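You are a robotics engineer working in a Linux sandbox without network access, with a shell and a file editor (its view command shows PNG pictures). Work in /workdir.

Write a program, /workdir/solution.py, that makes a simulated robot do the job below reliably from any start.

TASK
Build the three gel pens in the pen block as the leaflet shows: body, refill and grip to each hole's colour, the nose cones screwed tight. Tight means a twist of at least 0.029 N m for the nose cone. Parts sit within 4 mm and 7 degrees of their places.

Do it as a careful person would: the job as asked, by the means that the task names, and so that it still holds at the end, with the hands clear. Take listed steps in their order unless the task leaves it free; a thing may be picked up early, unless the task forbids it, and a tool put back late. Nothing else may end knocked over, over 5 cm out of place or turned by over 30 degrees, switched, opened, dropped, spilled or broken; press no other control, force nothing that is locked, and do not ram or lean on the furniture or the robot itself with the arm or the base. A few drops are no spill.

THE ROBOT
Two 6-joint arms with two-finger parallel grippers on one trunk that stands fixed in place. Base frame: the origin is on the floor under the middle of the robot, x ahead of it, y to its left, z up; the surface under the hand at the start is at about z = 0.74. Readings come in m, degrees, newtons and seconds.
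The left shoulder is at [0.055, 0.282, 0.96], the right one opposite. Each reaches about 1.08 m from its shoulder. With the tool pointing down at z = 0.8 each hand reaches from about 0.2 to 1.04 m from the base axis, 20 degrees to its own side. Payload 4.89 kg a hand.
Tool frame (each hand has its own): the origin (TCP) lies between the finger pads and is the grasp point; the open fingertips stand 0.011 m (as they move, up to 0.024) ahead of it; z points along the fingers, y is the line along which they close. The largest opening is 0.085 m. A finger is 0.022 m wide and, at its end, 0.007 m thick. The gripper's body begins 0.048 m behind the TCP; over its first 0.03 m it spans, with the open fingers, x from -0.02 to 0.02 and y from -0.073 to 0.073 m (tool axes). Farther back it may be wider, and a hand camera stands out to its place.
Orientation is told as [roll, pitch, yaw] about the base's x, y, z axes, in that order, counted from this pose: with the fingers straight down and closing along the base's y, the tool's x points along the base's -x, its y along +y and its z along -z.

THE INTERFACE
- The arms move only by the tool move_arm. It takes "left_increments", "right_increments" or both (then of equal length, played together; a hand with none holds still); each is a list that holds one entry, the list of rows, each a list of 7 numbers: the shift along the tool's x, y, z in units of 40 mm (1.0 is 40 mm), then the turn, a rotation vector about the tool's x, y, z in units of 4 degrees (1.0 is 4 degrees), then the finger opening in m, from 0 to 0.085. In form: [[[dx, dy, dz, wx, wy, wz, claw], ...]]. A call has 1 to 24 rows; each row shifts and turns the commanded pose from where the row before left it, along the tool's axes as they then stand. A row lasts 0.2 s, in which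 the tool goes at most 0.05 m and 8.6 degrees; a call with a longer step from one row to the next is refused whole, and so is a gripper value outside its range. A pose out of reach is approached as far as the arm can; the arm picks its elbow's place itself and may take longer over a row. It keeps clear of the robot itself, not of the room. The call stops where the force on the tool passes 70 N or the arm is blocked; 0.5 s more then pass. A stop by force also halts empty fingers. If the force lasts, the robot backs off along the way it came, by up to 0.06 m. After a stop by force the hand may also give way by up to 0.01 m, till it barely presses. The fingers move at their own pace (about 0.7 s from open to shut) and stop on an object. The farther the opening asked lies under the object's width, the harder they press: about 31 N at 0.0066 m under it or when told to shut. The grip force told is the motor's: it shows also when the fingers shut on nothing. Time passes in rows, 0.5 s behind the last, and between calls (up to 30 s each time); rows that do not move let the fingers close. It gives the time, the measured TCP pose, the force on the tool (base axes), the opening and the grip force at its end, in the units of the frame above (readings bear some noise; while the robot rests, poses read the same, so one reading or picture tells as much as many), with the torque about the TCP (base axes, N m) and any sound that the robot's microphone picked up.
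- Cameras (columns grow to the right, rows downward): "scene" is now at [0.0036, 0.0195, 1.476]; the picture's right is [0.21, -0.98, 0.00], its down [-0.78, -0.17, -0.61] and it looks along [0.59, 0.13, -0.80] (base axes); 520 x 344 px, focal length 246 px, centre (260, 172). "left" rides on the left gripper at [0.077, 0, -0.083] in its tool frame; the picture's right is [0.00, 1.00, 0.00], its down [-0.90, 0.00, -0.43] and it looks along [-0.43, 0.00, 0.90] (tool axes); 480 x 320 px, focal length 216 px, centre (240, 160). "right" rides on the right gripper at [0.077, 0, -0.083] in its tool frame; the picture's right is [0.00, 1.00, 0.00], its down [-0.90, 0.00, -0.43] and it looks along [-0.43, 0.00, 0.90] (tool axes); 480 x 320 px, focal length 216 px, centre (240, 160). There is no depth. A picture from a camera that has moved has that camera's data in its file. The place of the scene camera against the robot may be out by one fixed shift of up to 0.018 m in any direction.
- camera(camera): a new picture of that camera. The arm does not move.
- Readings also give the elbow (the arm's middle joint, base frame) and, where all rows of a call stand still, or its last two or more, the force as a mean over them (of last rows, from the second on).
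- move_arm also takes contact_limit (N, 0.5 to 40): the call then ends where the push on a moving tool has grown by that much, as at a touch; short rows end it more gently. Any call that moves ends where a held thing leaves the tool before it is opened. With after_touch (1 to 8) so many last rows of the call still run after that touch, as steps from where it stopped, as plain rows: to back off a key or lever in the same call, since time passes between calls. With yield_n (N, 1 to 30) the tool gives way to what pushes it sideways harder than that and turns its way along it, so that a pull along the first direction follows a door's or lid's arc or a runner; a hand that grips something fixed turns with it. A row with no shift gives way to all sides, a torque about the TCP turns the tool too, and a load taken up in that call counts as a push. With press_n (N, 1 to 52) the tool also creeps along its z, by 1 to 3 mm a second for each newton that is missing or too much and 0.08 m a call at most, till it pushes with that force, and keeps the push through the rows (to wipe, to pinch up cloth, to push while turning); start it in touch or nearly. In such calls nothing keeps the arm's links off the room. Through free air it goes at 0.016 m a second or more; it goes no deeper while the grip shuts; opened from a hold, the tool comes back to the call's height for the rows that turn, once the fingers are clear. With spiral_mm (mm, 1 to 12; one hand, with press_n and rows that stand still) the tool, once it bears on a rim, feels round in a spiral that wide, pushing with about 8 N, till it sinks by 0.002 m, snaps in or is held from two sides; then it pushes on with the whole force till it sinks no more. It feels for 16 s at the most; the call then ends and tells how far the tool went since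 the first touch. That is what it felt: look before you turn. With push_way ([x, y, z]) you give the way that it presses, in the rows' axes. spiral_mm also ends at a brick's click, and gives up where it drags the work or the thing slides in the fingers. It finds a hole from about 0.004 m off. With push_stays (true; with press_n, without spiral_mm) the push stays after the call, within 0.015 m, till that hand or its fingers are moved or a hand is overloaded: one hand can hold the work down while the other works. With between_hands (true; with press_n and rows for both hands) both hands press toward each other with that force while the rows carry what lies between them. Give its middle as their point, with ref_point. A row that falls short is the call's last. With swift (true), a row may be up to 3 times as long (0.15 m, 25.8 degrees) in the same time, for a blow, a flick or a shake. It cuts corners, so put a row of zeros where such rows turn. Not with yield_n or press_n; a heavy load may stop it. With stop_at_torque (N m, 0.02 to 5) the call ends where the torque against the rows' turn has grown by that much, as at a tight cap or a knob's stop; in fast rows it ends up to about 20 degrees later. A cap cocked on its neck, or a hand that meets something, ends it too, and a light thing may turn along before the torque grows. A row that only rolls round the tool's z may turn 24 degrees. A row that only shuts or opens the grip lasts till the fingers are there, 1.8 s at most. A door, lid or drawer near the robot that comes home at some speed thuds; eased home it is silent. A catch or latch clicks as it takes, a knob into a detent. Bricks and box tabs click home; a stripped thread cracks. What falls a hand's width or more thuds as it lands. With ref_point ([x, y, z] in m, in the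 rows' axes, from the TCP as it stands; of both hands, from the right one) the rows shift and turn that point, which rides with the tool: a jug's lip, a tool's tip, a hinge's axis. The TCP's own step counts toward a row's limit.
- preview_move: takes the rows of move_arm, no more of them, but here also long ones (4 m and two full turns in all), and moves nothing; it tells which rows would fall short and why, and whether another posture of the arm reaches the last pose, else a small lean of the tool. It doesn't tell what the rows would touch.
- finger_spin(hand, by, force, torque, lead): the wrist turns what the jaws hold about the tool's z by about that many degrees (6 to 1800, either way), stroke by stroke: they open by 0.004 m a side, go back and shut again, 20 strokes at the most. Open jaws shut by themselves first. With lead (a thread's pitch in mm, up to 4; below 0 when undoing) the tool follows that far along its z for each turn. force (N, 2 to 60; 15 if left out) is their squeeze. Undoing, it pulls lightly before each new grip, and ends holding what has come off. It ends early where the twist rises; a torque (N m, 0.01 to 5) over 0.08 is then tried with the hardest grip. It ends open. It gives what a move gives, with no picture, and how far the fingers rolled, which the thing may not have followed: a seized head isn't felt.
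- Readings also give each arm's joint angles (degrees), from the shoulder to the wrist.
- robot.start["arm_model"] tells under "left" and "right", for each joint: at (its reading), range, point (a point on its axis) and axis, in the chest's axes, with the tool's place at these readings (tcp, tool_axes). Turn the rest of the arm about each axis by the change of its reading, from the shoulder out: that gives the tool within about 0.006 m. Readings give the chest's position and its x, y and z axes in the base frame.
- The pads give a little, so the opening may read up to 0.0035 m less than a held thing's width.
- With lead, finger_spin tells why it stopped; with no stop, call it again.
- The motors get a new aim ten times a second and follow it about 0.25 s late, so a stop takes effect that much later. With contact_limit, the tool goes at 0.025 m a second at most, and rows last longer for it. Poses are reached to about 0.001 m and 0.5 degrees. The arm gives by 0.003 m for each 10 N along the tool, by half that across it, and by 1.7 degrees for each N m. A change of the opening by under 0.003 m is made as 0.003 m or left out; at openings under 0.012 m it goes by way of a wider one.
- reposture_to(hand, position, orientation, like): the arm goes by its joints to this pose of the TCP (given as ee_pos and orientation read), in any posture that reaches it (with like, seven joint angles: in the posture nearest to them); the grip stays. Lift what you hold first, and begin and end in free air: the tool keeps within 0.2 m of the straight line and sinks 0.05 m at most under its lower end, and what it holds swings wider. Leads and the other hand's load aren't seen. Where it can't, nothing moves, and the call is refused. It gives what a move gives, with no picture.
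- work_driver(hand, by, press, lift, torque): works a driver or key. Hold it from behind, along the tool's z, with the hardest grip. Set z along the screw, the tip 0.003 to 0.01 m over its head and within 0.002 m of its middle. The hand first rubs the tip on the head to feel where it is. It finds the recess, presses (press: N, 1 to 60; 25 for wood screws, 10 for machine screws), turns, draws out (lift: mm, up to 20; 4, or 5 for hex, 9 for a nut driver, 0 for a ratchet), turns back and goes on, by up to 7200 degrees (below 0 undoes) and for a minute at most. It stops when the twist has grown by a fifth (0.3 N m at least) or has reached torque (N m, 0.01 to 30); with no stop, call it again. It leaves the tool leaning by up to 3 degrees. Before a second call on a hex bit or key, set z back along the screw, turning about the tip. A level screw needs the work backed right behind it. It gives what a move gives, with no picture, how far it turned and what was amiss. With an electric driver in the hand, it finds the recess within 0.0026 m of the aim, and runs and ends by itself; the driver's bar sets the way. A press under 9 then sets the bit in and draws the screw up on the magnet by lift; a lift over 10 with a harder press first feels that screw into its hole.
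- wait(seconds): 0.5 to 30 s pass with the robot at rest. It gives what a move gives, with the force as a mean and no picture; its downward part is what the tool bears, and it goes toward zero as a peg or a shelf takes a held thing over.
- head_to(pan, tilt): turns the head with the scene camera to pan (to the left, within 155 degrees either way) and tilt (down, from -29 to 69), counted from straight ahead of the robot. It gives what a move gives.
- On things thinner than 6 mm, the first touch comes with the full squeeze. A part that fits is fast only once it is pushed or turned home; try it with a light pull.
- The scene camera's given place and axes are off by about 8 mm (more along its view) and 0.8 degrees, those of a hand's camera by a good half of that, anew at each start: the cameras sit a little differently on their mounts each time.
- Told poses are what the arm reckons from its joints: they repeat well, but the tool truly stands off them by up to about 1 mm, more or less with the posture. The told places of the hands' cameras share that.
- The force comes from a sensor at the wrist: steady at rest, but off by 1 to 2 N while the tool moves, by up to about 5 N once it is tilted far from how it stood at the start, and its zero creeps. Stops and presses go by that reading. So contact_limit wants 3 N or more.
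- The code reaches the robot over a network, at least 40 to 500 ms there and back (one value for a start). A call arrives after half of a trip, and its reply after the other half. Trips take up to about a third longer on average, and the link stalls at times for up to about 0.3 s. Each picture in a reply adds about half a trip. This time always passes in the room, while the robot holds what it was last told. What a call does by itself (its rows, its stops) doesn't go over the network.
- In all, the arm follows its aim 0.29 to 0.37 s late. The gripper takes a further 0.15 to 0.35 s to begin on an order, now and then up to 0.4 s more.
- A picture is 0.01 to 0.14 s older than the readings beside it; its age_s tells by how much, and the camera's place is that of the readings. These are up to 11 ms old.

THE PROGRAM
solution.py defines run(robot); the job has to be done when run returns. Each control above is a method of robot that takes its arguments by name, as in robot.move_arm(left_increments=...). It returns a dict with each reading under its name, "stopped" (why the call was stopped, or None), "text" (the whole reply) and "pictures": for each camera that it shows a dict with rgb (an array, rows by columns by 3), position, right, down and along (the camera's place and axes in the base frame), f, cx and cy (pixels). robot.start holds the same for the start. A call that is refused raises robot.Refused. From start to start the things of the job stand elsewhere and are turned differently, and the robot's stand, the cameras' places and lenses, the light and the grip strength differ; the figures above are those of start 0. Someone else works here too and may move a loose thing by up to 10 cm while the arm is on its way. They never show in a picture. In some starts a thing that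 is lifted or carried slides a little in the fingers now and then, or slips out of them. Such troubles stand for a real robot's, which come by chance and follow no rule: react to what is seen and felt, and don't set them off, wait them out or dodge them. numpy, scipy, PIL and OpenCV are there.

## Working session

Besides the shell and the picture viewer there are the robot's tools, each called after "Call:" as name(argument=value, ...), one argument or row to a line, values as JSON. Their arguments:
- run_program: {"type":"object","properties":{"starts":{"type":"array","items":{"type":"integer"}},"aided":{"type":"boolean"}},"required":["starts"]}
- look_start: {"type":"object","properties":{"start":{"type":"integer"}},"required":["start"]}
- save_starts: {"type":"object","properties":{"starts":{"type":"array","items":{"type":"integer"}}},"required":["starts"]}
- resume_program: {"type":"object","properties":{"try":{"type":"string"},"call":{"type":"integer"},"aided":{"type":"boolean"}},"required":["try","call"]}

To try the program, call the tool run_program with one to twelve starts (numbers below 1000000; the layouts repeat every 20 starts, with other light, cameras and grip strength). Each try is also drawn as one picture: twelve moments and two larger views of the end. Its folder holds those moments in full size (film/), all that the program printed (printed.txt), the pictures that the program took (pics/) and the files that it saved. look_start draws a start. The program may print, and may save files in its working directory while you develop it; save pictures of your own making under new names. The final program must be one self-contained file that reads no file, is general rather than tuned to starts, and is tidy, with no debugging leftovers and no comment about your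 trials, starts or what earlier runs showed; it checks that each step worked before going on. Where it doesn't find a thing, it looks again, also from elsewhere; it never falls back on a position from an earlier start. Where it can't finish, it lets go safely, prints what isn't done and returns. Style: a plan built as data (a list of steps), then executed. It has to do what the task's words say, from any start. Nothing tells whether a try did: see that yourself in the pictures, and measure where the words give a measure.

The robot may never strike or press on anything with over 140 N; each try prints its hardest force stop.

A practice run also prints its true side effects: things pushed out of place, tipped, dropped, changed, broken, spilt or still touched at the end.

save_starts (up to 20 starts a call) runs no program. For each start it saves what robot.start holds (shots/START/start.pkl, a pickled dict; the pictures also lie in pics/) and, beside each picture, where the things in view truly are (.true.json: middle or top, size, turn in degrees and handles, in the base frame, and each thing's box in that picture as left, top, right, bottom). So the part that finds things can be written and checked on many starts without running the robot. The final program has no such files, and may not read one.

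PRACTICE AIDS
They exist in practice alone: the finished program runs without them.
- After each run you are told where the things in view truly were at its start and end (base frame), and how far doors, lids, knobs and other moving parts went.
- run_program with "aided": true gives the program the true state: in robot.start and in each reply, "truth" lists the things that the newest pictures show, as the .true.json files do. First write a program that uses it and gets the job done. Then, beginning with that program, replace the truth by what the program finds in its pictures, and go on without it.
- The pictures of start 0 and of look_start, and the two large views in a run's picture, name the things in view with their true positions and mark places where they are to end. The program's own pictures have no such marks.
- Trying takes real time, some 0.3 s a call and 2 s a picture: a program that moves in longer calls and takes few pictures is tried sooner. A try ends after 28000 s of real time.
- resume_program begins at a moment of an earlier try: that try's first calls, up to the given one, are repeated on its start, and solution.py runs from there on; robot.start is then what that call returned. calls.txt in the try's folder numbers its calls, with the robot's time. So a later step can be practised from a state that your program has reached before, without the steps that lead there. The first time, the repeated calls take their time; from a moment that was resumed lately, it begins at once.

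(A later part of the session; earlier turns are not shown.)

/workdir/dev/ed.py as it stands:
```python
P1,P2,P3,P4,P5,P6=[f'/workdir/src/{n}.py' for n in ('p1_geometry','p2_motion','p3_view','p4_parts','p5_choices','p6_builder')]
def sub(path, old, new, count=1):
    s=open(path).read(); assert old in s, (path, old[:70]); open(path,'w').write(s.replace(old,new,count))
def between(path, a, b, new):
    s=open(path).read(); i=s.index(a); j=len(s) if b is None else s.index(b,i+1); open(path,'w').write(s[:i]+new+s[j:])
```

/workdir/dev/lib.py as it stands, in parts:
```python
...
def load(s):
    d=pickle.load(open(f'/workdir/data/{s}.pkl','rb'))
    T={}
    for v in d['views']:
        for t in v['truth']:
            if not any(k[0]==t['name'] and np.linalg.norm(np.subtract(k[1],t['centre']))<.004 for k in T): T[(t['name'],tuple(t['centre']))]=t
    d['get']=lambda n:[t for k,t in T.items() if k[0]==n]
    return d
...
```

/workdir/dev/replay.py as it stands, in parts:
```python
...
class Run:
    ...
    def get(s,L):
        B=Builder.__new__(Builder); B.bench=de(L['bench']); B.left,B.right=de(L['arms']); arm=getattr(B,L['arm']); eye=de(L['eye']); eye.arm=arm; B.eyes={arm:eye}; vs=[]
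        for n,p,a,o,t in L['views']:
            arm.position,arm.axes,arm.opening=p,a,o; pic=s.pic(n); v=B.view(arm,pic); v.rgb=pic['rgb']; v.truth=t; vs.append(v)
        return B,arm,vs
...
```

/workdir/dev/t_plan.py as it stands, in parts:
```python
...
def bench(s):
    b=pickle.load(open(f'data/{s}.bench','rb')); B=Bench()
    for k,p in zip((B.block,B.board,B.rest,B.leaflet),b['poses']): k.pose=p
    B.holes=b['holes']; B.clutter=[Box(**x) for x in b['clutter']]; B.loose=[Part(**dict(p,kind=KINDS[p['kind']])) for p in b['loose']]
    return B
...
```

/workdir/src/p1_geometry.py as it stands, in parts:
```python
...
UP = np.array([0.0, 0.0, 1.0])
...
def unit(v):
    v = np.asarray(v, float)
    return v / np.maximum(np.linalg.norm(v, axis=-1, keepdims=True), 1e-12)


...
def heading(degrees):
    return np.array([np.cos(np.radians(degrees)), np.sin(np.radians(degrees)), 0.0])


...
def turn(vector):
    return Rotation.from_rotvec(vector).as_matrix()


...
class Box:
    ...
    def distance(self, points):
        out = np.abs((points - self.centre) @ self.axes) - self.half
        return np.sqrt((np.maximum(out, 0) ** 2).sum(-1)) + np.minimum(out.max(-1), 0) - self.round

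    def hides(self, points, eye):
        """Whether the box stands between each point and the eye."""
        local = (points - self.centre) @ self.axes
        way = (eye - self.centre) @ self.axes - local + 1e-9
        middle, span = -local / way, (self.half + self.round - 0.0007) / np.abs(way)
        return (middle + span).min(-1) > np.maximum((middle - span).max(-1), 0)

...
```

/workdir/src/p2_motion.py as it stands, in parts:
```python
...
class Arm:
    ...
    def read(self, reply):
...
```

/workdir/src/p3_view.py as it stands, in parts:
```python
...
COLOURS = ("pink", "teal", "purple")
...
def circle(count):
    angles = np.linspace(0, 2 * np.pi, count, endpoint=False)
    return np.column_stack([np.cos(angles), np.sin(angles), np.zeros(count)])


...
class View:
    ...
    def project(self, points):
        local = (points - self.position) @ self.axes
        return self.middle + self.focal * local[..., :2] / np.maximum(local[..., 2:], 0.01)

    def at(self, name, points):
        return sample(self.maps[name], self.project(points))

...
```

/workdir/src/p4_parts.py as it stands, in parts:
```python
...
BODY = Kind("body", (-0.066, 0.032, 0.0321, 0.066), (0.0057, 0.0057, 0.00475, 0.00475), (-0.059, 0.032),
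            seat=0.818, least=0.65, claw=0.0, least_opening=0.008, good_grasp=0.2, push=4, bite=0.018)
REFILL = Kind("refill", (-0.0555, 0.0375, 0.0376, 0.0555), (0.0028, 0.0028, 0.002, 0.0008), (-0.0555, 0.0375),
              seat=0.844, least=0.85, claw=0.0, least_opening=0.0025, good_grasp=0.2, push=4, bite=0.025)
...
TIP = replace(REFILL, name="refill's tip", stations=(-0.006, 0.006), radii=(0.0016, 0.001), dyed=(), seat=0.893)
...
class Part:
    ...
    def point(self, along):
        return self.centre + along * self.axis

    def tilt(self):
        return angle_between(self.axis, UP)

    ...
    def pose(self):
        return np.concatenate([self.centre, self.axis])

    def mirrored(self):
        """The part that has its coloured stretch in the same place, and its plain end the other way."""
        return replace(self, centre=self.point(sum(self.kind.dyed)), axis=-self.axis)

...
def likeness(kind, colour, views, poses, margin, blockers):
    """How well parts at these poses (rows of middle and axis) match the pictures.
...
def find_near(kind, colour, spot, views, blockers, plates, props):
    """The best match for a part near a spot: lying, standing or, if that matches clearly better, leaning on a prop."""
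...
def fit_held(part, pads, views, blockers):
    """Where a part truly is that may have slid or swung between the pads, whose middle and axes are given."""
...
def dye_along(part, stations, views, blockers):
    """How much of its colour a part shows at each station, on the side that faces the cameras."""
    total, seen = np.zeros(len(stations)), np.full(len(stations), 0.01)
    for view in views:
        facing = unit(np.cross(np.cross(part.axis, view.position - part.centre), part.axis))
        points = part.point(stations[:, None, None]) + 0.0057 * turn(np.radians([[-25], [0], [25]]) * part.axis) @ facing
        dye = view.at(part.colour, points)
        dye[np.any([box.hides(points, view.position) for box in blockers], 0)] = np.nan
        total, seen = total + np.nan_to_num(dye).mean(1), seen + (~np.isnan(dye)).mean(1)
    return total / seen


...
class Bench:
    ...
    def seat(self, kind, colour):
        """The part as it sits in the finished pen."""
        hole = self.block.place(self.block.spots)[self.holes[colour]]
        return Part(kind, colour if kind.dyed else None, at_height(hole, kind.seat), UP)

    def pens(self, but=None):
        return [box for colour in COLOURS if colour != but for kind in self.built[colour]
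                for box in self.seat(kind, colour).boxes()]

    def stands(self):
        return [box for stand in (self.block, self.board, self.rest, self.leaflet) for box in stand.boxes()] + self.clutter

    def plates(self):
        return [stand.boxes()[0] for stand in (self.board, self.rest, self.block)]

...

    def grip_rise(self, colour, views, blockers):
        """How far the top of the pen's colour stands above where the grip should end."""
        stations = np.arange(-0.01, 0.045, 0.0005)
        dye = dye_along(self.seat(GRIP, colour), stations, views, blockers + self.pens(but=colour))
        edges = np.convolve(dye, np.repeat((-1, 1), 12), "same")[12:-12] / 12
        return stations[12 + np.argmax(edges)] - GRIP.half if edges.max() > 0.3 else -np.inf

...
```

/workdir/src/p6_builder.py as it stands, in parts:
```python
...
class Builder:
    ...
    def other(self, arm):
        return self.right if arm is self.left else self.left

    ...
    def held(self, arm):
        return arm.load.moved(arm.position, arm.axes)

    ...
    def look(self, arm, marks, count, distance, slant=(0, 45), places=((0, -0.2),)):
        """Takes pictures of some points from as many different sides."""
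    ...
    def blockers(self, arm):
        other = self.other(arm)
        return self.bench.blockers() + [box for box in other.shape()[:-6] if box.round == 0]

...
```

```bash
cd /workdir; export OMP_NUM_THREADS=1 OPENBLAS_NUM_THREADS=1; cat > dev/t_dir.py <<'E'
exec(open('/workdir/dev/replay.py').read())
import re
data=[]; profs=[]
st=np.arange(-0.07,0.0701,0.002)
for r in sorted(os.listdir('/workdir/runs')):
    if not re.match(r'0(29|30)_',r) or not os.path.exists(f'/workdir/runs/{r}/looks.pkl'): continue
    R=Run(r); cnt={}
    for L in R.looks:
        if 'refill' not in L['step'] or L['by'][0] not in ('survey','locate'): continue
        ts=[t for v in L['views'] for t in v[4] if t['name']=='gel refill' and 80<t['tilt']<100]
        if not ts: continue
        t=ts[-1]; key=tuple(np.round(t['centre'],2)); cnt[key]=cnt.get(key,0)+1
        if cnt[key]>4: continue
        B,arm,vs=R.get(L); c=np.array(t['centre']); way=heading(t['yaw']+90)
        best=max(COLOURS,key=lambda col:np.nanmean([v.at(col,c+np.linspace(-.03,.03,9)[:,None]*way) for v in vs]))
        bl=B.bench.blockers()
        p=find_near(REFILL,best,c,vs,bl,B.bench.plates(),B.bench.stands())
        if p.score<0.8: continue
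        mid=p.point(sum(REFILL.dyed)/2); true_sign=np.sign((c-mid)@p.axis)
        side=np.cross(p.axis,UP); c2=c+((p.centre-c)@side)*side
        prof=np.nanmean([v.at(best,c2+st[:,None]*p.axis*true_sign) for v in vs],0); profs.append(prof)
        a,m=likeness(REFILL,best,vs,np.array([p.pose(),p.mirrored().pose()]),0.0009,bl)
        print(r,L['n'],best,len(vs),f'sc {p.score:.2f} ok {true_sign} off {(c-mid)@p.axis*1000:.1f} as_is-mirrored {a-m:.3f}',flush=True)
        data.append((r,L['n'],best,p.pose(),true_sign))
pickle.dump(data,open('/tmp/dir.pkl','wb'))
np.set_printoptions(precision=2)
for s,v in zip(st,np.nanmedian(profs,0)):
    if abs(s)>0.028: print(f'{s*1000:.0f}:{v:.2f}',end=' ')
E
python3 dev/t_dir.py 2>/dev/null
```

```text
029_start40 642 pink 5 sc 1.00 ok 1.0 off 6.0 as_is-mirrored 0.026
029_start40 649 pink 3 sc 1.04 ok 1.0 off 7.6 as_is-mirrored 0.027
029_start40 663 pink 3 sc 1.06 ok 1.0 off 6.7 as_is-mirrored 0.056
029_start40 676 pink 3 sc 1.06 ok 1.0 off 5.6 as_is-mirrored 0.044
029_start46 304 teal 5 sc 1.24 ok 1.0 off 5.6 as_is-mirrored 0.033
029_start46 311 teal 3 sc 1.24 ok -1.0 off -4.5 as_is-mirrored 0.007
029_start46 320 teal 3 sc 1.25 ok -1.0 off -5.1 as_is-mirrored 0.027
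029_start46 326 teal 3 sc 1.30 ok -1.0 off -5.9 as_is-mirrored 0.025
029_start47 318 teal 5 sc 1.38 ok 1.0 off 8.0 as_is-mirrored 0.067
029_start47 327 teal 3 sc 1.39 ok 1.0 off 7.3 as_is-mirrored 0.052
029_start47 347 teal 3 sc 1.39 ok 1.0 off 8.3 as_is-mirrored 0.063
029_start47 369 teal 3 sc 1.37 ok 1.0 off 9.4 as_is-mirrored 0.071
029_start47 430 teal 3 sc 1.31 ok -1.0 off -11.1 as_is-mirrored 0.011
030_start40 281 pink 5 sc 1.03 ok 1.0 off 4.8 as_is-mirrored 0.041
030_start40 290 pink 3 sc 1.04 ok 1.0 off 6.1 as_is-mirrored 0.050
030_start40 300 pink 3 sc 1.04 ok 1.0 off 9.2 as_is-mirrored 0.047
030_start40 316 pink 3 sc 1.05 ok 1.0 off 9.1 as_is-mirrored 0.034
030_start40 385 teal 5 sc 1.21 ok 1.0 off 9.8 as_is-mirrored 0.069
030_start40 391 teal 3 sc 1.14 ok 1.0 off 9.0 as_is-mirrored 0.068
030_start40 413 teal 3 sc 1.41 ok 1.0 off 8.0 as_is-mirrored 0.071
030_start40 945 pink 3 sc 1.33 ok 1.0 off 7.6 as_is-mirrored 0.054
030_start42 360 purple 5 sc 1.62 ok 1.0 off 8.2 as_is-mirrored 0.065
030_start42 367 purple 3 sc 1.50 ok 1.0 off 8.5 as_is-mirrored 0.060
030_start45 416 purple 5 sc 1.65 ok 1.0 off 6.5 as_is-mirrored 0.075
030_start45 424 purple 3 sc 1.48 ok 1.0 off 6.9 as_is-mirrored 0.071
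030_start46 987 teal 5 sc 0.96 ok 1.0 off 7.2 as_is-mirrored 0.033
030_start46 1002 teal 5 sc 1.35 ok -1.0 off -5.9 as_is-mirrored 0.010
030_start46 1009 teal 3 sc 1.23 ok 1.0 off 6.3 as_is-mirrored -0.002
030_start47 304 teal 5 sc 1.42 ok 1.0 off 9.8 as_is-mirrored 0.068
030_start47 313 teal 3 sc 1.24 ok 1.0 off 9.7 as_is-mirrored 0.062
030_start49 293 teal 5 sc 1.51 ok 1.0 off 7.2 as_is-mirrored 0.063
030_start49 302 teal 3 sc 1.46 ok 1.0 off 6.4 as_is-mirrored 0.030
030_start50 283 teal 5 sc 1.30 ok 1.0 off 9.0 as_is-mirrored -0.062
030_start50 292 teal 3 sc 1.22 ok 1.0 off 6.8 as_is-mirrored -0.092
-70:0.00 -68:0.00 -66:0.00 -64:0.00 -62:0.00 -60:0.00 -58:0.03 -56:0.61 -54:1.00 -52:1.00 -50:1.00 -48:1.00 -46:1.00 -44:1.00 -42:1.00 -40:1.00 -38:1.00 -36:1.00 -34:1.00 -32:1.00 -30:1.00 28:1.00 30:1.00 32:1.00 34:1.00 36:1.00 38:1.00 40:0.84 42:0.15 44:0.00 46:0.00 48:0.00 50:0.00 52:0.00 54:0.00 56:0.00 58:0.00 60:0.00 62:0.00 64:0.00 66:0.00 68:0.00 70:0.00 
```

```bash
cd /workdir; export OMP_NUM_THREADS=1 OPENBLAS_NUM_THREADS=1; cat > dev/t_dir2.py <<'E'
exec(open('/workdir/dev/replay.py').read())
import re
cases=[]
for r,n,col,pose,sign in pickle.load(open('/tmp/dir.pkl','rb')):
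    if (r,n)==('029_start47',430): continue
    R=Run(r); L=[L for L in R.looks if L['n']==n][0]; B,arm,vs=R.get(L)
    p=Part(REFILL,col,pose[:3],pose[3:])
    cases.append(('lie',r,n,p,sign,vs,B.bench.blockers()))
for r in sorted(os.listdir('/workdir/runs')):
    if not re.match(r'0(26|30)_',r) or not os.path.exists(f'/workdir/runs/{r}/looks.pkl'): continue
    R=Run(r)
    for L in R.looks:
        if 'refill' not in L['step'] or L['by'][:2]!=['sight_pen','line_up']: continue
        B,arm,vs=R.get(L); w=B.other(arm)
        if w.load is None: continue
        part,bl=B.held(w),B.blockers(arm)
        p=fit_held(part,(w.position+0.012*w.axes[:,2],w.axes),vs,bl)
        cases.append(('held',r,L['n'],p,-1 if (r,L['n'])==('030_start50',310) else 1,vs,bl))
for c in cases:
    for v in c[5]:
        v.maps={k:v.maps[k] for k in('tone',c[3].colour)}; v.rgb=v.tint=v.blind=v.truth=None; v.eye=None
def flat(c): return (c[0],c[1],c[2],c[3].colour,c[3].pose(),c[4],[vars(v) for v in c[5]],[vars(b) for b in c[6]])
pickle.dump([flat(c) for c in cases],open('/tmp/dir2.pkl','wb')); print(len(cases))
E
python3 dev/t_dir2.py 2>&1 | tail -3; ls -la /tmp/dir2.pkl; grep -n "class Box" -A32 src/p1_geometry.py
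```

```text
104
-rw-r--r-- 1 agent agent 826137317 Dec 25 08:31 /tmp/dir2.pkl
85:class Box:
86-    """A box with rounded edges; with no width it is a rod with round ends."""
87-    centre: np.ndarray
88-    axes: np.ndarray
89-    half: np.ndarray
90-    round: float = 0.0
91-
92-    def moved(self, position, axes):
93-        return Box(position + axes @ self.centre, axes @ self.axes, self.half, self.round)
94-
95-    def distance(self, points):
96-        out = np.abs((points - self.centre) @ self.axes) - self.half
97-        return np.sqrt((np.maximum(out, 0) ** 2).sum(-1)) + np.minimum(out.max(-1), 0) - self.round
98-
99-    def hides(self, points, eye):
100-        """Whether the box stands between each point and the eye."""
101-        local = (points - self.centre) @ self.axes
102-        way = (eye - self.centre) @ self.axes - local + 1e-9
103-        middle, span = -local / way, (self.half + self.round - 0.0007) / np.abs(way)
104-        return (middle + span).min(-1) > np.maximum((middle - span).max(-1), 0)
105-
106-    def corners(self):
107-        signs = np.array(list(product((-1, 1), repeat=3)))
108-        return self.centre + (signs * (self.half + self.round)) @ self.axes.T
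109-
110-    def balls(self, pitch):
111-        """Rows of x, y, z, radius that trace the surface."""
112-        lines = [np.linspace(-h, h, int(np.ceil(2 * h / pitch)) + 1) for h in self.half]
113-        grid = np.array(list(product(*lines)))
114-        grid = grid[(np.abs(grid) >= self.half - 1e-9).any(1)]
115-        return np.column_stack([self.centre + grid @ self.axes.T, np.full(len(grid), self.round)])
116-
117-
```

```bash
cd /workdir; export OMP_NUM_THREADS=1 OPENBLAS_NUM_THREADS=1; cat > dev/t_dir3.py <<'E'
exec(open('/workdir/dev/replay.py').read())
def mk(C,d): o=C.__new__(C); o.__dict__.update(d); return o
cases=[(k,r,n,Part(REFILL,col,p[:3],p[3:]),s,[mk(View,v) for v in vs],[mk(Box,b) for b in bl]) for k,r,n,col,p,s,vs,bl in pickle.load(open('/tmp/dir2.pkl','rb'))]
def tip_sign(part, views, blockers, lo=0.044,hi=0.053,w=0.0028,neutral=0.08,k=5,pen=0.5):
    stations=np.linspace(lo,hi,7)[:,None]
    total,count=neutral*0.5,0.5
    for view in views:
        side=unit(np.cross(part.axis,view.position-part.centre))
        points=part.point(stations)
        shown=~np.any([box.hides(points,view.position) for box in blockers],0)
        left,middle,right=view.at('tone',points+(np.array([-w,0,w])[:,None]+np.linspace(-0.001,0.001,5))[...,None,None]*side)
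        a,b,c=(np.linalg.norm(x,axis=-1) for x in (middle-left,middle-right,left-right))
        ridge=np.tanh(k*(np.minimum(a,b)-pen*c).clip(0))
        ridge=np.where(shown,ridge,np.nan)
        total+=np.nan_to_num(ridge).mean(1).max(); count+=(~np.isnan(ridge)).mean()
    return total/count
if __name__=='__main__':
  for c in cases:
    k,r,n,p,s,vs,bl=c
    a,m=tip_sign(p,vs,bl),tip_sign(p.mirrored(),vs,bl)
    if s<0: a,m=m,a
    print(f'{k[0]} {r[2:3]}_{r[-2:]} {n} {p.colour[:2]} s{int(s)} true {a:.2f} false {m:.2f}',end=' | ' )
E
python3 dev/t_dir3.py 2>&1 | fold -w 200
```

```text
l 9_40 642 pi s1 true 0.28 false 0.07 | l 9_40 649 pi s1 true 0.51 false 0.04 | l 9_40 663 pi s1 true 0.62 false 0.06 | l 9_40 676 pi s1 true 0.54 false 0.07 | l 9_46 304 te s1 true 0.49 false 0.01 | 
l 9_46 311 te s-1 true 0.40 false 0.02 | l 9_46 320 te s-1 true 0.38 false 0.04 | l 9_46 326 te s-1 true 0.54 false 0.04 | l 9_47 318 te s1 true 0.53 false 0.02 | l 9_47 327 te s1 true 0.52 false 0.04
 | l 9_47 347 te s1 true 0.57 false 0.04 | l 9_47 369 te s1 true 0.46 false 0.02 | l 0_40 281 pi s1 true 0.58 false 0.03 | l 0_40 290 pi s1 true 0.61 false 0.05 | l 0_40 300 pi s1 true 0.43 false 0.08
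 | l 0_40 316 pi s1 true 0.35 false 0.08 | l 0_40 385 te s1 true 0.31 false 0.03 | l 0_40 391 te s1 true 0.57 false 0.02 | l 0_40 413 te s1 true 0.41 false 0.03 | l 0_40 945 pi s1 true 0.34 false 0.03
 | l 0_42 360 pu s1 true 0.60 false 0.03 | l 0_42 367 pu s1 true 0.79 false 0.03 | l 0_45 416 pu s1 true 0.62 false 0.02 | l 0_45 424 pu s1 true 0.52 false 0.02 | l 0_46 987 te s1 true 0.57 false 0.04
 | l 0_46 1002 te s-1 true 0.33 false 0.09 | l 0_46 1009 te s1 true 0.63 false 0.05 | l 0_47 304 te s1 true 0.77 false 0.01 | l 0_47 313 te s1 true 0.41 false 0.03 | l 0_49 293 te s1 true 0.67 false 0
.10 | l 0_49 302 te s1 true 0.63 false 0.08 | l 0_50 283 te s1 true 0.19 false 0.08 | l 0_50 292 te s1 true 0.09 false 0.08 | h 6_10 199 pi s1 true 0.50 false 0.19 | h 6_10 243 te s1 true 0.57 false 0
.22 | h 6_10 289 pu s1 true 0.12 false 0.40 | h 6_11 206 pi s1 true 0.08 false 0.38 | h 6_11 252 te s1 true 0.08 false 0.31 | h 6_11 299 pu s1 true 0.08 false 0.13 | h 6_12 230 pi s1 true 0.08 false 0
.07 | h 6_12 274 te s1 true 0.07 false 0.22 | h 6_12 317 pu s1 true 0.38 false 0.16 | h 6_13 207 pi s1 true 0.32 false 0.37 | h 6_13 256 te s1 true 0.08 false 0.32 | h 6_13 299 pu s1 true 0.29 false 0
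.25 | h 6_14 208 pi s1 true 0.08 false 0.19 | h 6_14 256 te s1 true 0.08 false 0.31 | h 6_14 301 pu s1 true 0.29 false 0.28 | h 6_15 214 pi s1 true 0.08 false 0.18 | h 6_15 261 te s1 true 0.50 false 0
.23 | h 6_15 305 pu s1 true 0.16 false 0.26 | h 6_16 209 pi s1 true 0.27 false 0.29 | h 6_16 253 te s1 true 0.45 false 0.14 | h 6_16 261 te s1 true 0.08 false 0.30 | h 6_16 306 pu s1 true 0.05 false 0
.20 | h 6_17 206 pi s1 true 0.47 false 0.27 | h 6_17 255 te s1 true 0.08 false 0.18 | h 6_17 302 pu s1 true 0.08 false 0.34 | h 6_18 205 pi s1 true 0.08 false 0.27 | h 6_18 252 te s1 true 0.08 false 0
.28 | h 6_18 300 pu s1 true 0.08 false 0.23 | h 6_19 203 pi s1 true 0.09 false 0.33 | h 6_19 251 te s1 true 0.08 false 0.18 | h 6_19 295 pu s1 true 0.62 false 0.28 | h 6_t8 208 pi s1 true 0.08 false 0
.22 | h 6_t8 255 te s1 true 0.08 false 0.16 | h 6_t8 300 pu s1 true 0.16 false 0.28 | h 6_t9 205 pi s1 true 0.08 false 0.21 | h 6_t9 255 te s1 true 0.08 false 0.29 | h 6_t9 296 pu s1 true 0.08 false 0
.22 | h 0_40 430 te s1 true 0.28 false 0.09 | h 0_40 470 pu s1 true 0.08 false 0.07 | h 0_40 964 pi s1 true 0.08 false 0.20 | h 0_41 253 pi s1 true 0.08 false 0.16 | h 0_41 296 te s1 true 0.08 false 0
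.14 | h 0_41 343 pu s1 true 0.08 false 0.52 | h 0_41 350 pu s1 true 0.08 false 0.15 | h 0_41 359 pu s1 true 0.08 false 0.18 | h 0_42 257 pi s1 true 0.08 false 0.40 | h 0_42 302 te s1 true 0.07 false 0
.32 | h 0_42 383 pu s1 true 0.27 false 0.04 | h 0_45 262 pi s1 true 0.08 false 0.19 | h 0_45 362 te s1 true 0.08 false 0.25 | h 0_45 445 pu s1 true 0.08 false 0.21 | h 0_46 233 pi s1 true 0.08 false 0
.23 | h 0_46 522 pu s1 true 0.08 false 0.14 | h 0_46 1027 te s1 true 0.08 false 0.28 | h 0_47 245 pi s1 true 0.08 false 0.29 | h 0_47 332 te s1 true 0.50 false 0.20 | h 0_47 375 pu s1 true 0.17 false 
0.32 | h 0_48 261 pi s1 true 0.08 false 0.17 | h 0_48 306 te s1 true 0.08 false 0.10 | h 0_48 353 pu s1 true 0.51 false 0.82 | h 0_48 361 pu s1 true 0.08 false 0.87 | h 0_48 380 pu s1 true 0.16 false 
0.18 | h 0_48 387 pu s1 true 0.08 false 0.60 | h 0_49 236 pi s1 true 0.08 false 0.26 | h 0_49 319 te s1 true 0.08 false 0.27 | h 0_49 361 pu s1 true 0.06 false 0.15 | h 0_50 227 pi s1 true 0.08 false 
0.26 | h 0_50 310 te s-1 true 0.29 false 0.08 | h 0_50 352 pu s1 true 0.08 false 0.21 | h 0_51 255 pi s1 true 0.21 false 0.27 | h 0_51 301 te s1 true 0.08 false 0.25 | 
```

```bash
cd /workdir; export OMP_NUM_THREADS=1 OPENBLAS_NUM_THREADS=1; python3 - <<'E'
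exec(open('/workdir/dev/ed.py').read())
between(P4,'def right_way_round(','def dye_along(','''def tip_likeness(refill, views, blockers):
    """How clearly something thin goes on beyond a refill's coloured stretch. What cannot be seen counts a little."""
    points = refill.point(np.linspace(0.044, 0.053, 7)[:, None])
    across = np.array([[-0.0028], [0], [0.0028]]) + np.linspace(-0.001, 0.001, 5)
    total = 0
    for view in views:
        side = unit(np.cross(refill.axis, view.position - refill.centre))
        left, middle, right = view.at("tone", points + across[..., None, None] * side)
        steps = np.linalg.norm([middle - left, middle - right, left - right], axis=-1)
        ridge = np.tanh(5 * (steps[:2].min(0) - steps[2] / 2).clip(0))
        hidden = np.any([box.hides(points, view.position) for box in blockers], 0)
        total += np.nan_to_num(ridge).mean(1).max() + 0.1 * (hidden | np.isnan(ridge)).mean()
    return total / len(views)


def right_way_round(part, views, blockers):
    """A body or a lying refill as it is, or with its plain end the other way if that matches better."""
    mirrored = part.mirrored() if part.kind.is_long else part
    if part.kind is BODY:
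        fits = likeness(BODY, part.colour, views, np.array([part.pose(), mirrored.pose()]), 0.0009, blockers)
        return mirrored if fits[1] > fits[0] + 0.02 else part
    if part.kind is REFILL and part.tilt() > 45:
        return max(part, mirrored, key=lambda refill: tip_likeness(refill, views, blockers))
    return part


''')
E
grep -n "def right_way_round" -B3 -A14 src/p4_parts.py; cat > dev/t_dir4.py <<'E'
exec(open('/workdir/dev/replay.py').read())
def mk(C,d): o=C.__new__(C); o.__dict__.update(d); return o
cases=[(k,r,n,Part(REFILL,col,p[:3],p[3:]),s,[mk(View,v) for v in vs],[mk(Box,b) for b in bl]) for k,r,n,col,p,s,vs,bl in pickle.load(open('/tmp/dir2.pkl','rb'))]
for k,r,n,p,s,vs,bl in cases:
    if k!='lie': continue
    a,m=tip_likeness(p,vs,bl),tip_likeness(p.mirrored(),vs,bl)
    if s<0: a,m=m,a
    print(f'{r[2:3]}_{r[-2:]} {n} {a:.2f} {m:.2f}',end=' | ' )
E
python3 dev/t_dir4.py; cat dev/ed.py; cat dev/drop.py
```

```text
236-    return total / len(views)
237-
238-
239:def right_way_round(part, views, blockers):
240-    """A body or a lying refill as it is, or with its plain end the other way if that matches better."""
241-    mirrored = part.mirrored() if part.kind.is_long else part
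242-    if part.kind is BODY:
243-        fits = likeness(BODY, part.colour, views, np.array([part.pose(), mirrored.pose()]), 0.0009, blockers)
244-        return mirrored if fits[1] > fits[0] + 0.02 else part
245-    if part.kind is REFILL and part.tilt() > 45:
246-        return max(part, mirrored, key=lambda refill: tip_likeness(refill, views, blockers))
247-    return part
248-
249-
250-def dye_along(part, stations, views, blockers):
251-    """How much of its colour a part shows at each station, on the side that faces the cameras."""
252-    total, seen = np.zeros(len(stations)), np.full(len(stations), 0.01)
253-    for view in views:
9_40 642 0.29 0.06 | 9_40 649 0.58 0.04 | 9_40 663 0.71 0.06 | 9_40 676 0.61 0.07 | 9_46 304 0.53 0.02 | 9_46 311 0.45 0.09 | 9_46 320 0.42 0.09 | 9_46 326 0.62 0.07 | 9_47 318 0.58 0.02 | 9_47 327 0.59 0.03 | 9_47 347 0.65 0.03 | 9_47 369 0.52 0.02 | 0_40 281 0.63 0.03 | 0_40 290 0.70 0.04 | 0_40 300 0.49 0.08 | 0_40 316 0.40 0.08 | 0_40 385 0.33 0.03 | 0_40 391 0.65 0.01 | 0_40 413 0.46 0.02 | 0_40 945 0.39 0.02 | 0_42 360 0.65 0.02 | 0_42 367 0.91 0.02 | 0_45 416 0.67 0.01 | 0_45 424 0.59 0.01 | 0_46 987 0.52 0.04 | 0_46 1002 0.36 0.11 | 0_46 1009 0.72 0.07 | 0_47 304 0.82 0.00 | 0_47 313 0.46 0.02 | 0_49 293 0.73 0.10 | 0_49 302 0.73 0.09 | 0_50 283 0.20 0.16 | 0_50 292 0.10 0.18 | P1,P2,P3,P4,P5,P6=[f'/workdir/src/{n}.py' for n in ('p1_geometry','p2_motion','p3_view','p4_parts','p5_choices','p6_builder')]
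def sub(path, old, new, count=1):
    s=open(path).read(); assert old in s, (path, old[:70]); open(path,'w').write(s.replace(old,new,count))
def between(path, a, b, new):
    s=open(path).read(); i=s.index(a); j=len(s) if b is None else s.index(b,i+1); open(path,'w').write(s[:i]+new+s[j:])


# ======== development only: lets parts fall, to practise the recovery
_CAP = 7000
_D = dict(rng=None, picks={}, plan={}, count=None)
_pick0, _follow0 = Builder.pick, Arm.follow
def _pick(b, arm, part, *a):
    if _D['rng'] is None:
        rng = _D['rng'] = np.random.default_rng(int(abs(sum(b.robot.start['left_ee_pos'])) * 1e4) + __SEED__)
        _D['plan'] = {k: (int(rng.integers(3)), int(rng.choice([0, 1, 1, 1])), float(rng.uniform(0.15, 1.0))) for k in __KINDS__}
    k = part.kind; n = _D['picks'].get(k, 0); _D['picks'][k] = n + 1
    _D['count'] = _D['plan'][k][1:] if k in _D['plan'] and _D['plan'][k][0] == n else None
    return _pick0(b, arm, part, *a)
def _follow(arm, positions, axes, *a, **k):
    if arm.load is not None and _D['count'] is not None:
        left, share = _D['count']
        if left > 0: _D['count'] = (left - 1, share)
        else:
            _D['count'] = None
            if len(positions) == 1: _follow0(arm, [arm.aim + (0.6 + 0.4 * share) * (positions[0] - arm.aim)], axes, *a, **k)
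            else: n = max(1, int(round(share * len(positions)))); _follow0(arm, positions[:n], axes[:n], *a, **k)
            claw = arm.claw; _log(f"DROP {arm.load.kind.name} from {arm.load.moved(arm.position, arm.axes).centre * 1000}")
            arm.set_claw(2 * max(arm.load.kind.radii) + 0.012); arm.set_claw(claw)
            return 'the held thing left the tool'
    return _follow0(arm, positions, axes, *a, **k)
Builder.pick, Arm.follow = _pick, _follow
```

```bash
cd /workdir; export OMP_NUM_THREADS=1 OPENBLAS_NUM_THREADS=1; cat > /tmp/v.py <<'E'
exec(open('/workdir/dev/replay.py').read())
d=[x for x in pickle.load(open('/tmp/dir.pkl','rb')) if x[0]=='030_start50']
tiles=[]
for r,n,col,pose,sign in d:
    R=Run(r); L=[L for L in R.looks if L['n']==n][0]; B,arm,vs=R.get(L); p=Part(REFILL,col,pose[:3],pose[3:]); bl=B.bench.blockers()
    print(p, [ (round(tip_likeness(p,[v],bl),2), round(tip_likeness(p.mirrored(),[v],bl),2)) for v in vs])
    for v in vs[:3]:
        c=v.project(p.centre).astype(int); im=np.pad(v.rgb,((90,90),(90,90),(0,0)))[c[1]:c[1]+180,c[0]:c[0]+180]; im=cv2.resize(im,None,fx=2.6,fy=2.6,interpolation=cv2.INTER_CUBIC).copy()
        for q,colr in((p,(255,0,0)),(p.mirrored(),(0,0,255))):
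            for s in (0.044,0.053):
                u=(v.project(q.point(s))-c+90)*2.6; cv2.circle(im,tuple(u.astype(int)),2,colr,-1)
        tiles.append(im)
Image.fromarray(np.vstack([np.hstack(tiles[i:i+3]) for i in range(0,len(tiles),3)])).save('/workdir/view/look.png')
E
python3 /tmp/v.py
```

```text
Part(kind=Kind(name='refill', stations=(-0.0555, 0.0375, 0.0376, 0.0555), radii=(0.0028, 0.0028, 0.002, 0.0008), dyed=(-0.0555, 0.0375), seat=0.844, least=0.85, claw=0.0, least_opening=0.0025, good_grasp=0.2, push=4, bite=0.025, lying_tilt=90.0), colour='teal', centre=array([0.6, 0. , 0.7]), axis=array([0.5, 0.9, 0. ]), score=0.0, leaning=False) [(np.float64(0.0), np.float64(0.1)), (np.float64(0.16), np.float64(0.1)), (np.float64(0.41), np.float64(0.37)), (np.float64(0.42), np.float64(0.12)), (np.float64(0.0), np.float64(0.1))]
Part(kind=Kind(name='refill', stations=(-0.0555, 0.0375, 0.0376, 0.0555), radii=(0.0028, 0.0028, 0.002, 0.0008), dyed=(-0.0555, 0.0375), seat=0.844, least=0.85, claw=0.0, least_opening=0.0025, good_grasp=0.2, push=4, bite=0.025, lying_tilt=90.0), colour='teal', centre=array([0.6, 0. , 0.7]), axis=array([0.5, 0.9, 0. ]), score=0.0, leaning=False) [(np.float64(0.28), np.float64(0.26)), (np.float64(0.0), np.float64(0.1)), (np.float64(0.0), np.float64(0.18))]
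```

View /workdir/view/look.png

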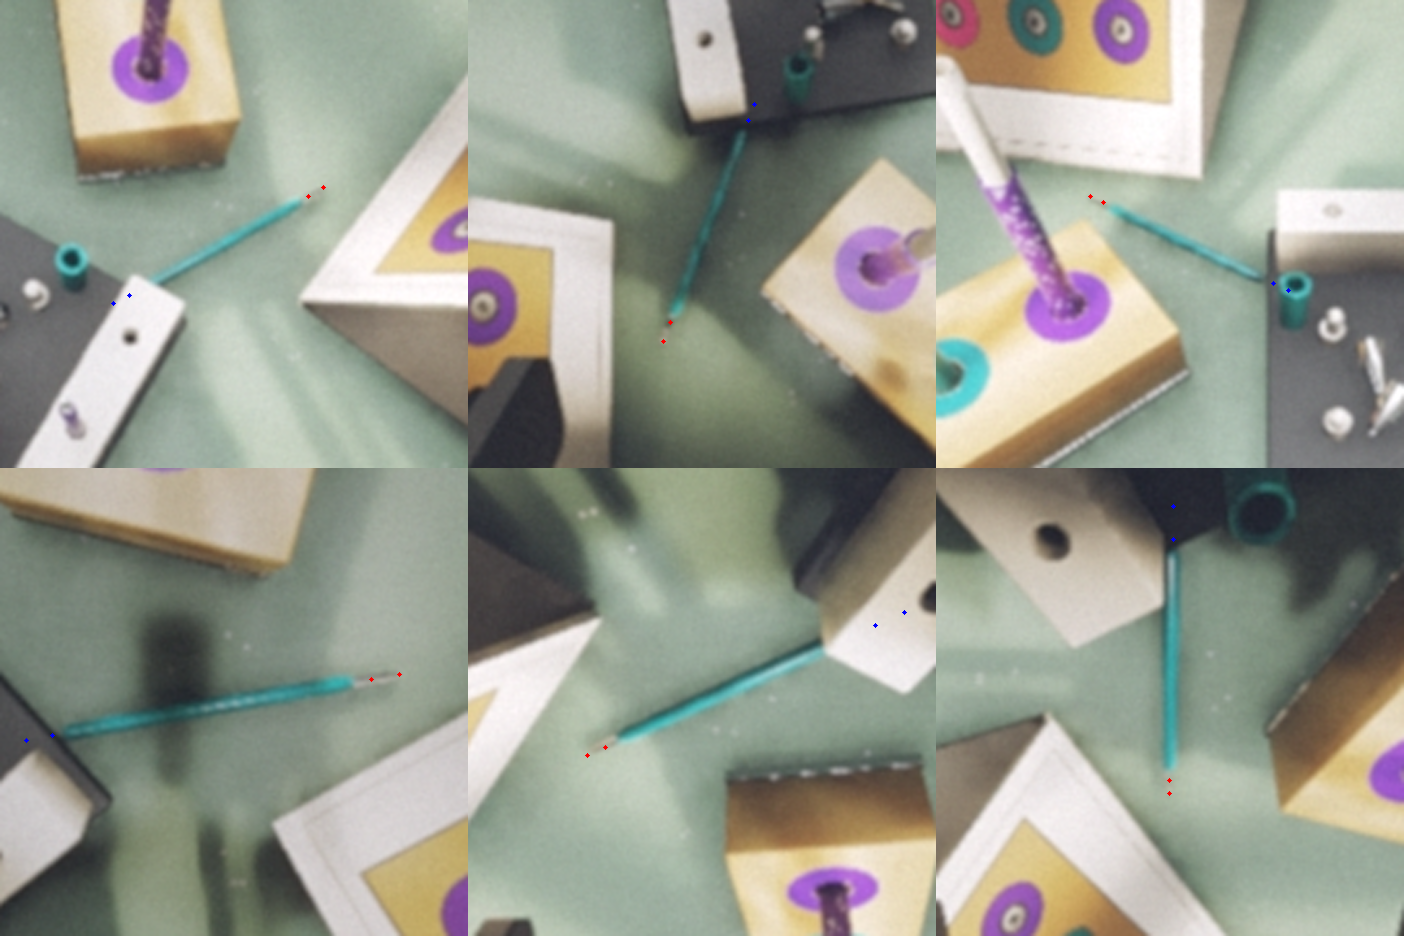

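```bash
cd /workdir; export OMP_NUM_THREADS=1 OPENBLAS_NUM_THREADS=1; python3 - <<'E'
exec(open('/workdir/dev/ed.py').read())
sub(P4,'''    """How clearly something thin goes on beyond a refill's coloured stretch. What cannot be seen counts a little."""''',
'''    """How clearly something thin goes on beyond a refill's coloured stretch.

    What cannot be seen counts a little; what would lie inside a solid thing counts against it."""''')
sub(P4,'''    return total / len(views)


def right_way''','''    return total / len(views) - 0.3 * np.any([box.distance(points) < -0.0015 for box in blockers], 0).mean()


def right_way''')
sub(P4,'''    def grip_rise(self''','''    def refill_inverted(self, colour, views, blockers):
        """Whether a refill's coloured end stands out of the pen's neck, where its tip should be."""
        stations = np.linspace(-0.005, 0.003, 9)
        return dye_along(replace(self.seat(TIP, colour), colour=colour), stations, views, blockers + self.pens(but=colour)).mean() > 0.6

    def grip_rise(self''')
sub(P4,'''        points = part.point(stations[:, None, None]) + 0.0057 * turn(np.radians([[-25], [0], [25]]) * part.axis) @ facing''',
'''        points = part.point(stations[:, None, None]) + 0.85 * max(part.kind.radii) * turn(np.radians([[-25], [0], [25]]) * part.axis) @ facing''')
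E
python3 dev/t_dir4.py; echo; cat > dev/t_inv.py <<'E'
exec(open('/workdir/dev/replay.py').read())
import re
for r in sorted(os.listdir('/workdir/runs')):
    if not re.match(r'0(26|30)_',r) or not os.path.exists(f'/workdir/runs/{r}/looks.pkl'): continue
    R=Run(r); o=[]
    for L in R.looks:
        if 'refill' not in L['step'] or L['by'][:2]!=['sight_pen','mount']: continue
        B,arm,vs=R.get(L); col=L['step'].split()[-1]; b=B.bench
        d=dye_along(replace(b.seat(TIP,col),colour=col),np.linspace(-0.005,0.003,9),vs,B.blockers(arm)+b.pens(but=col)).mean()
        o.append(f'{col[:2]} {d:.2f}')
    print(r,*o)
E
python3 dev/t_inv.py
```

```text
9_40 642 0.29 0.06 | 9_40 649 0.58 0.04 | 9_40 663 0.71 0.06 | 9_40 676 0.61 0.07 | 9_46 304 0.53 0.02 | 9_46 311 0.45 0.09 | 9_46 320 0.42 0.09 | 9_46 326 0.62 0.07 | 9_47 318 0.58 0.02 | 9_47 327 0.59 0.03 | 9_47 347 0.65 0.03 | 9_47 369 0.52 0.02 | 0_40 281 0.63 0.03 | 0_40 290 0.70 0.04 | 0_40 300 0.49 0.08 | 0_40 316 0.40 0.08 | 0_40 385 0.33 0.03 | 0_40 391 0.65 0.01 | 0_40 413 0.46 0.02 | 0_40 945 0.39 0.02 | 0_42 360 0.65 0.02 | 0_42 367 0.91 0.02 | 0_45 416 0.67 0.01 | 0_45 424 0.59 0.01 | 0_46 987 0.52 0.04 | 0_46 1002 0.36 0.11 | 0_46 1009 0.72 0.07 | 0_47 304 0.82 0.00 | 0_47 313 0.46 0.02 | 0_49 293 0.73 0.06 | 0_49 302 0.73 0.04 | 0_50 283 0.20 -0.14 | 0_50 292 0.10 -0.08 | 
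026_start10 pi 0.02 te 0.00 pu 0.00
026_start11 pi 0.00 te 0.00 pu 0.00
026_start12 pi 0.00 te 0.00 pu 0.00
026_start13 pi 0.00 te 0.00 pu 0.00
026_start14 pi 0.00 te 0.00 pu 0.00
026_start15 pi 0.00 te 0.00 pu 0.04
026_start16 pi 0.00 te 0.00 pu 0.00
026_start17 pi 0.00 te 0.00 pu 0.00
026_start18 pi 0.00 te 0.00 pu 0.00
026_start19 pi 0.00 te 0.00 pu 0.28
026_start8 pi 0.00 te 0.00 pu 0.00
026_start9 pi 0.05 te 0.00 pu 0.01
030_start40 te 0.00 pu 0.00 pi 0.00
030_start41 pi 0.02 te 0.04 pu 0.00
030_start42 pi 0.00 te 0.00 pu 0.00
030_start45 pi 0.00 te 0.00 pu 0.00
030_start46 pi 0.00 pu 0.00 te 0.06
030_start47 pi 0.48 te 0.00 pu 0.00
030_start48 pi 0.00 te 0.00 pu 0.00
030_start49 pi 0.00 te 0.00 pu 0.00
030_start50 pi 0.00 te 0.99 pu 0.08
030_start51 pi 0.00 te 0.00 pu 0.00
```

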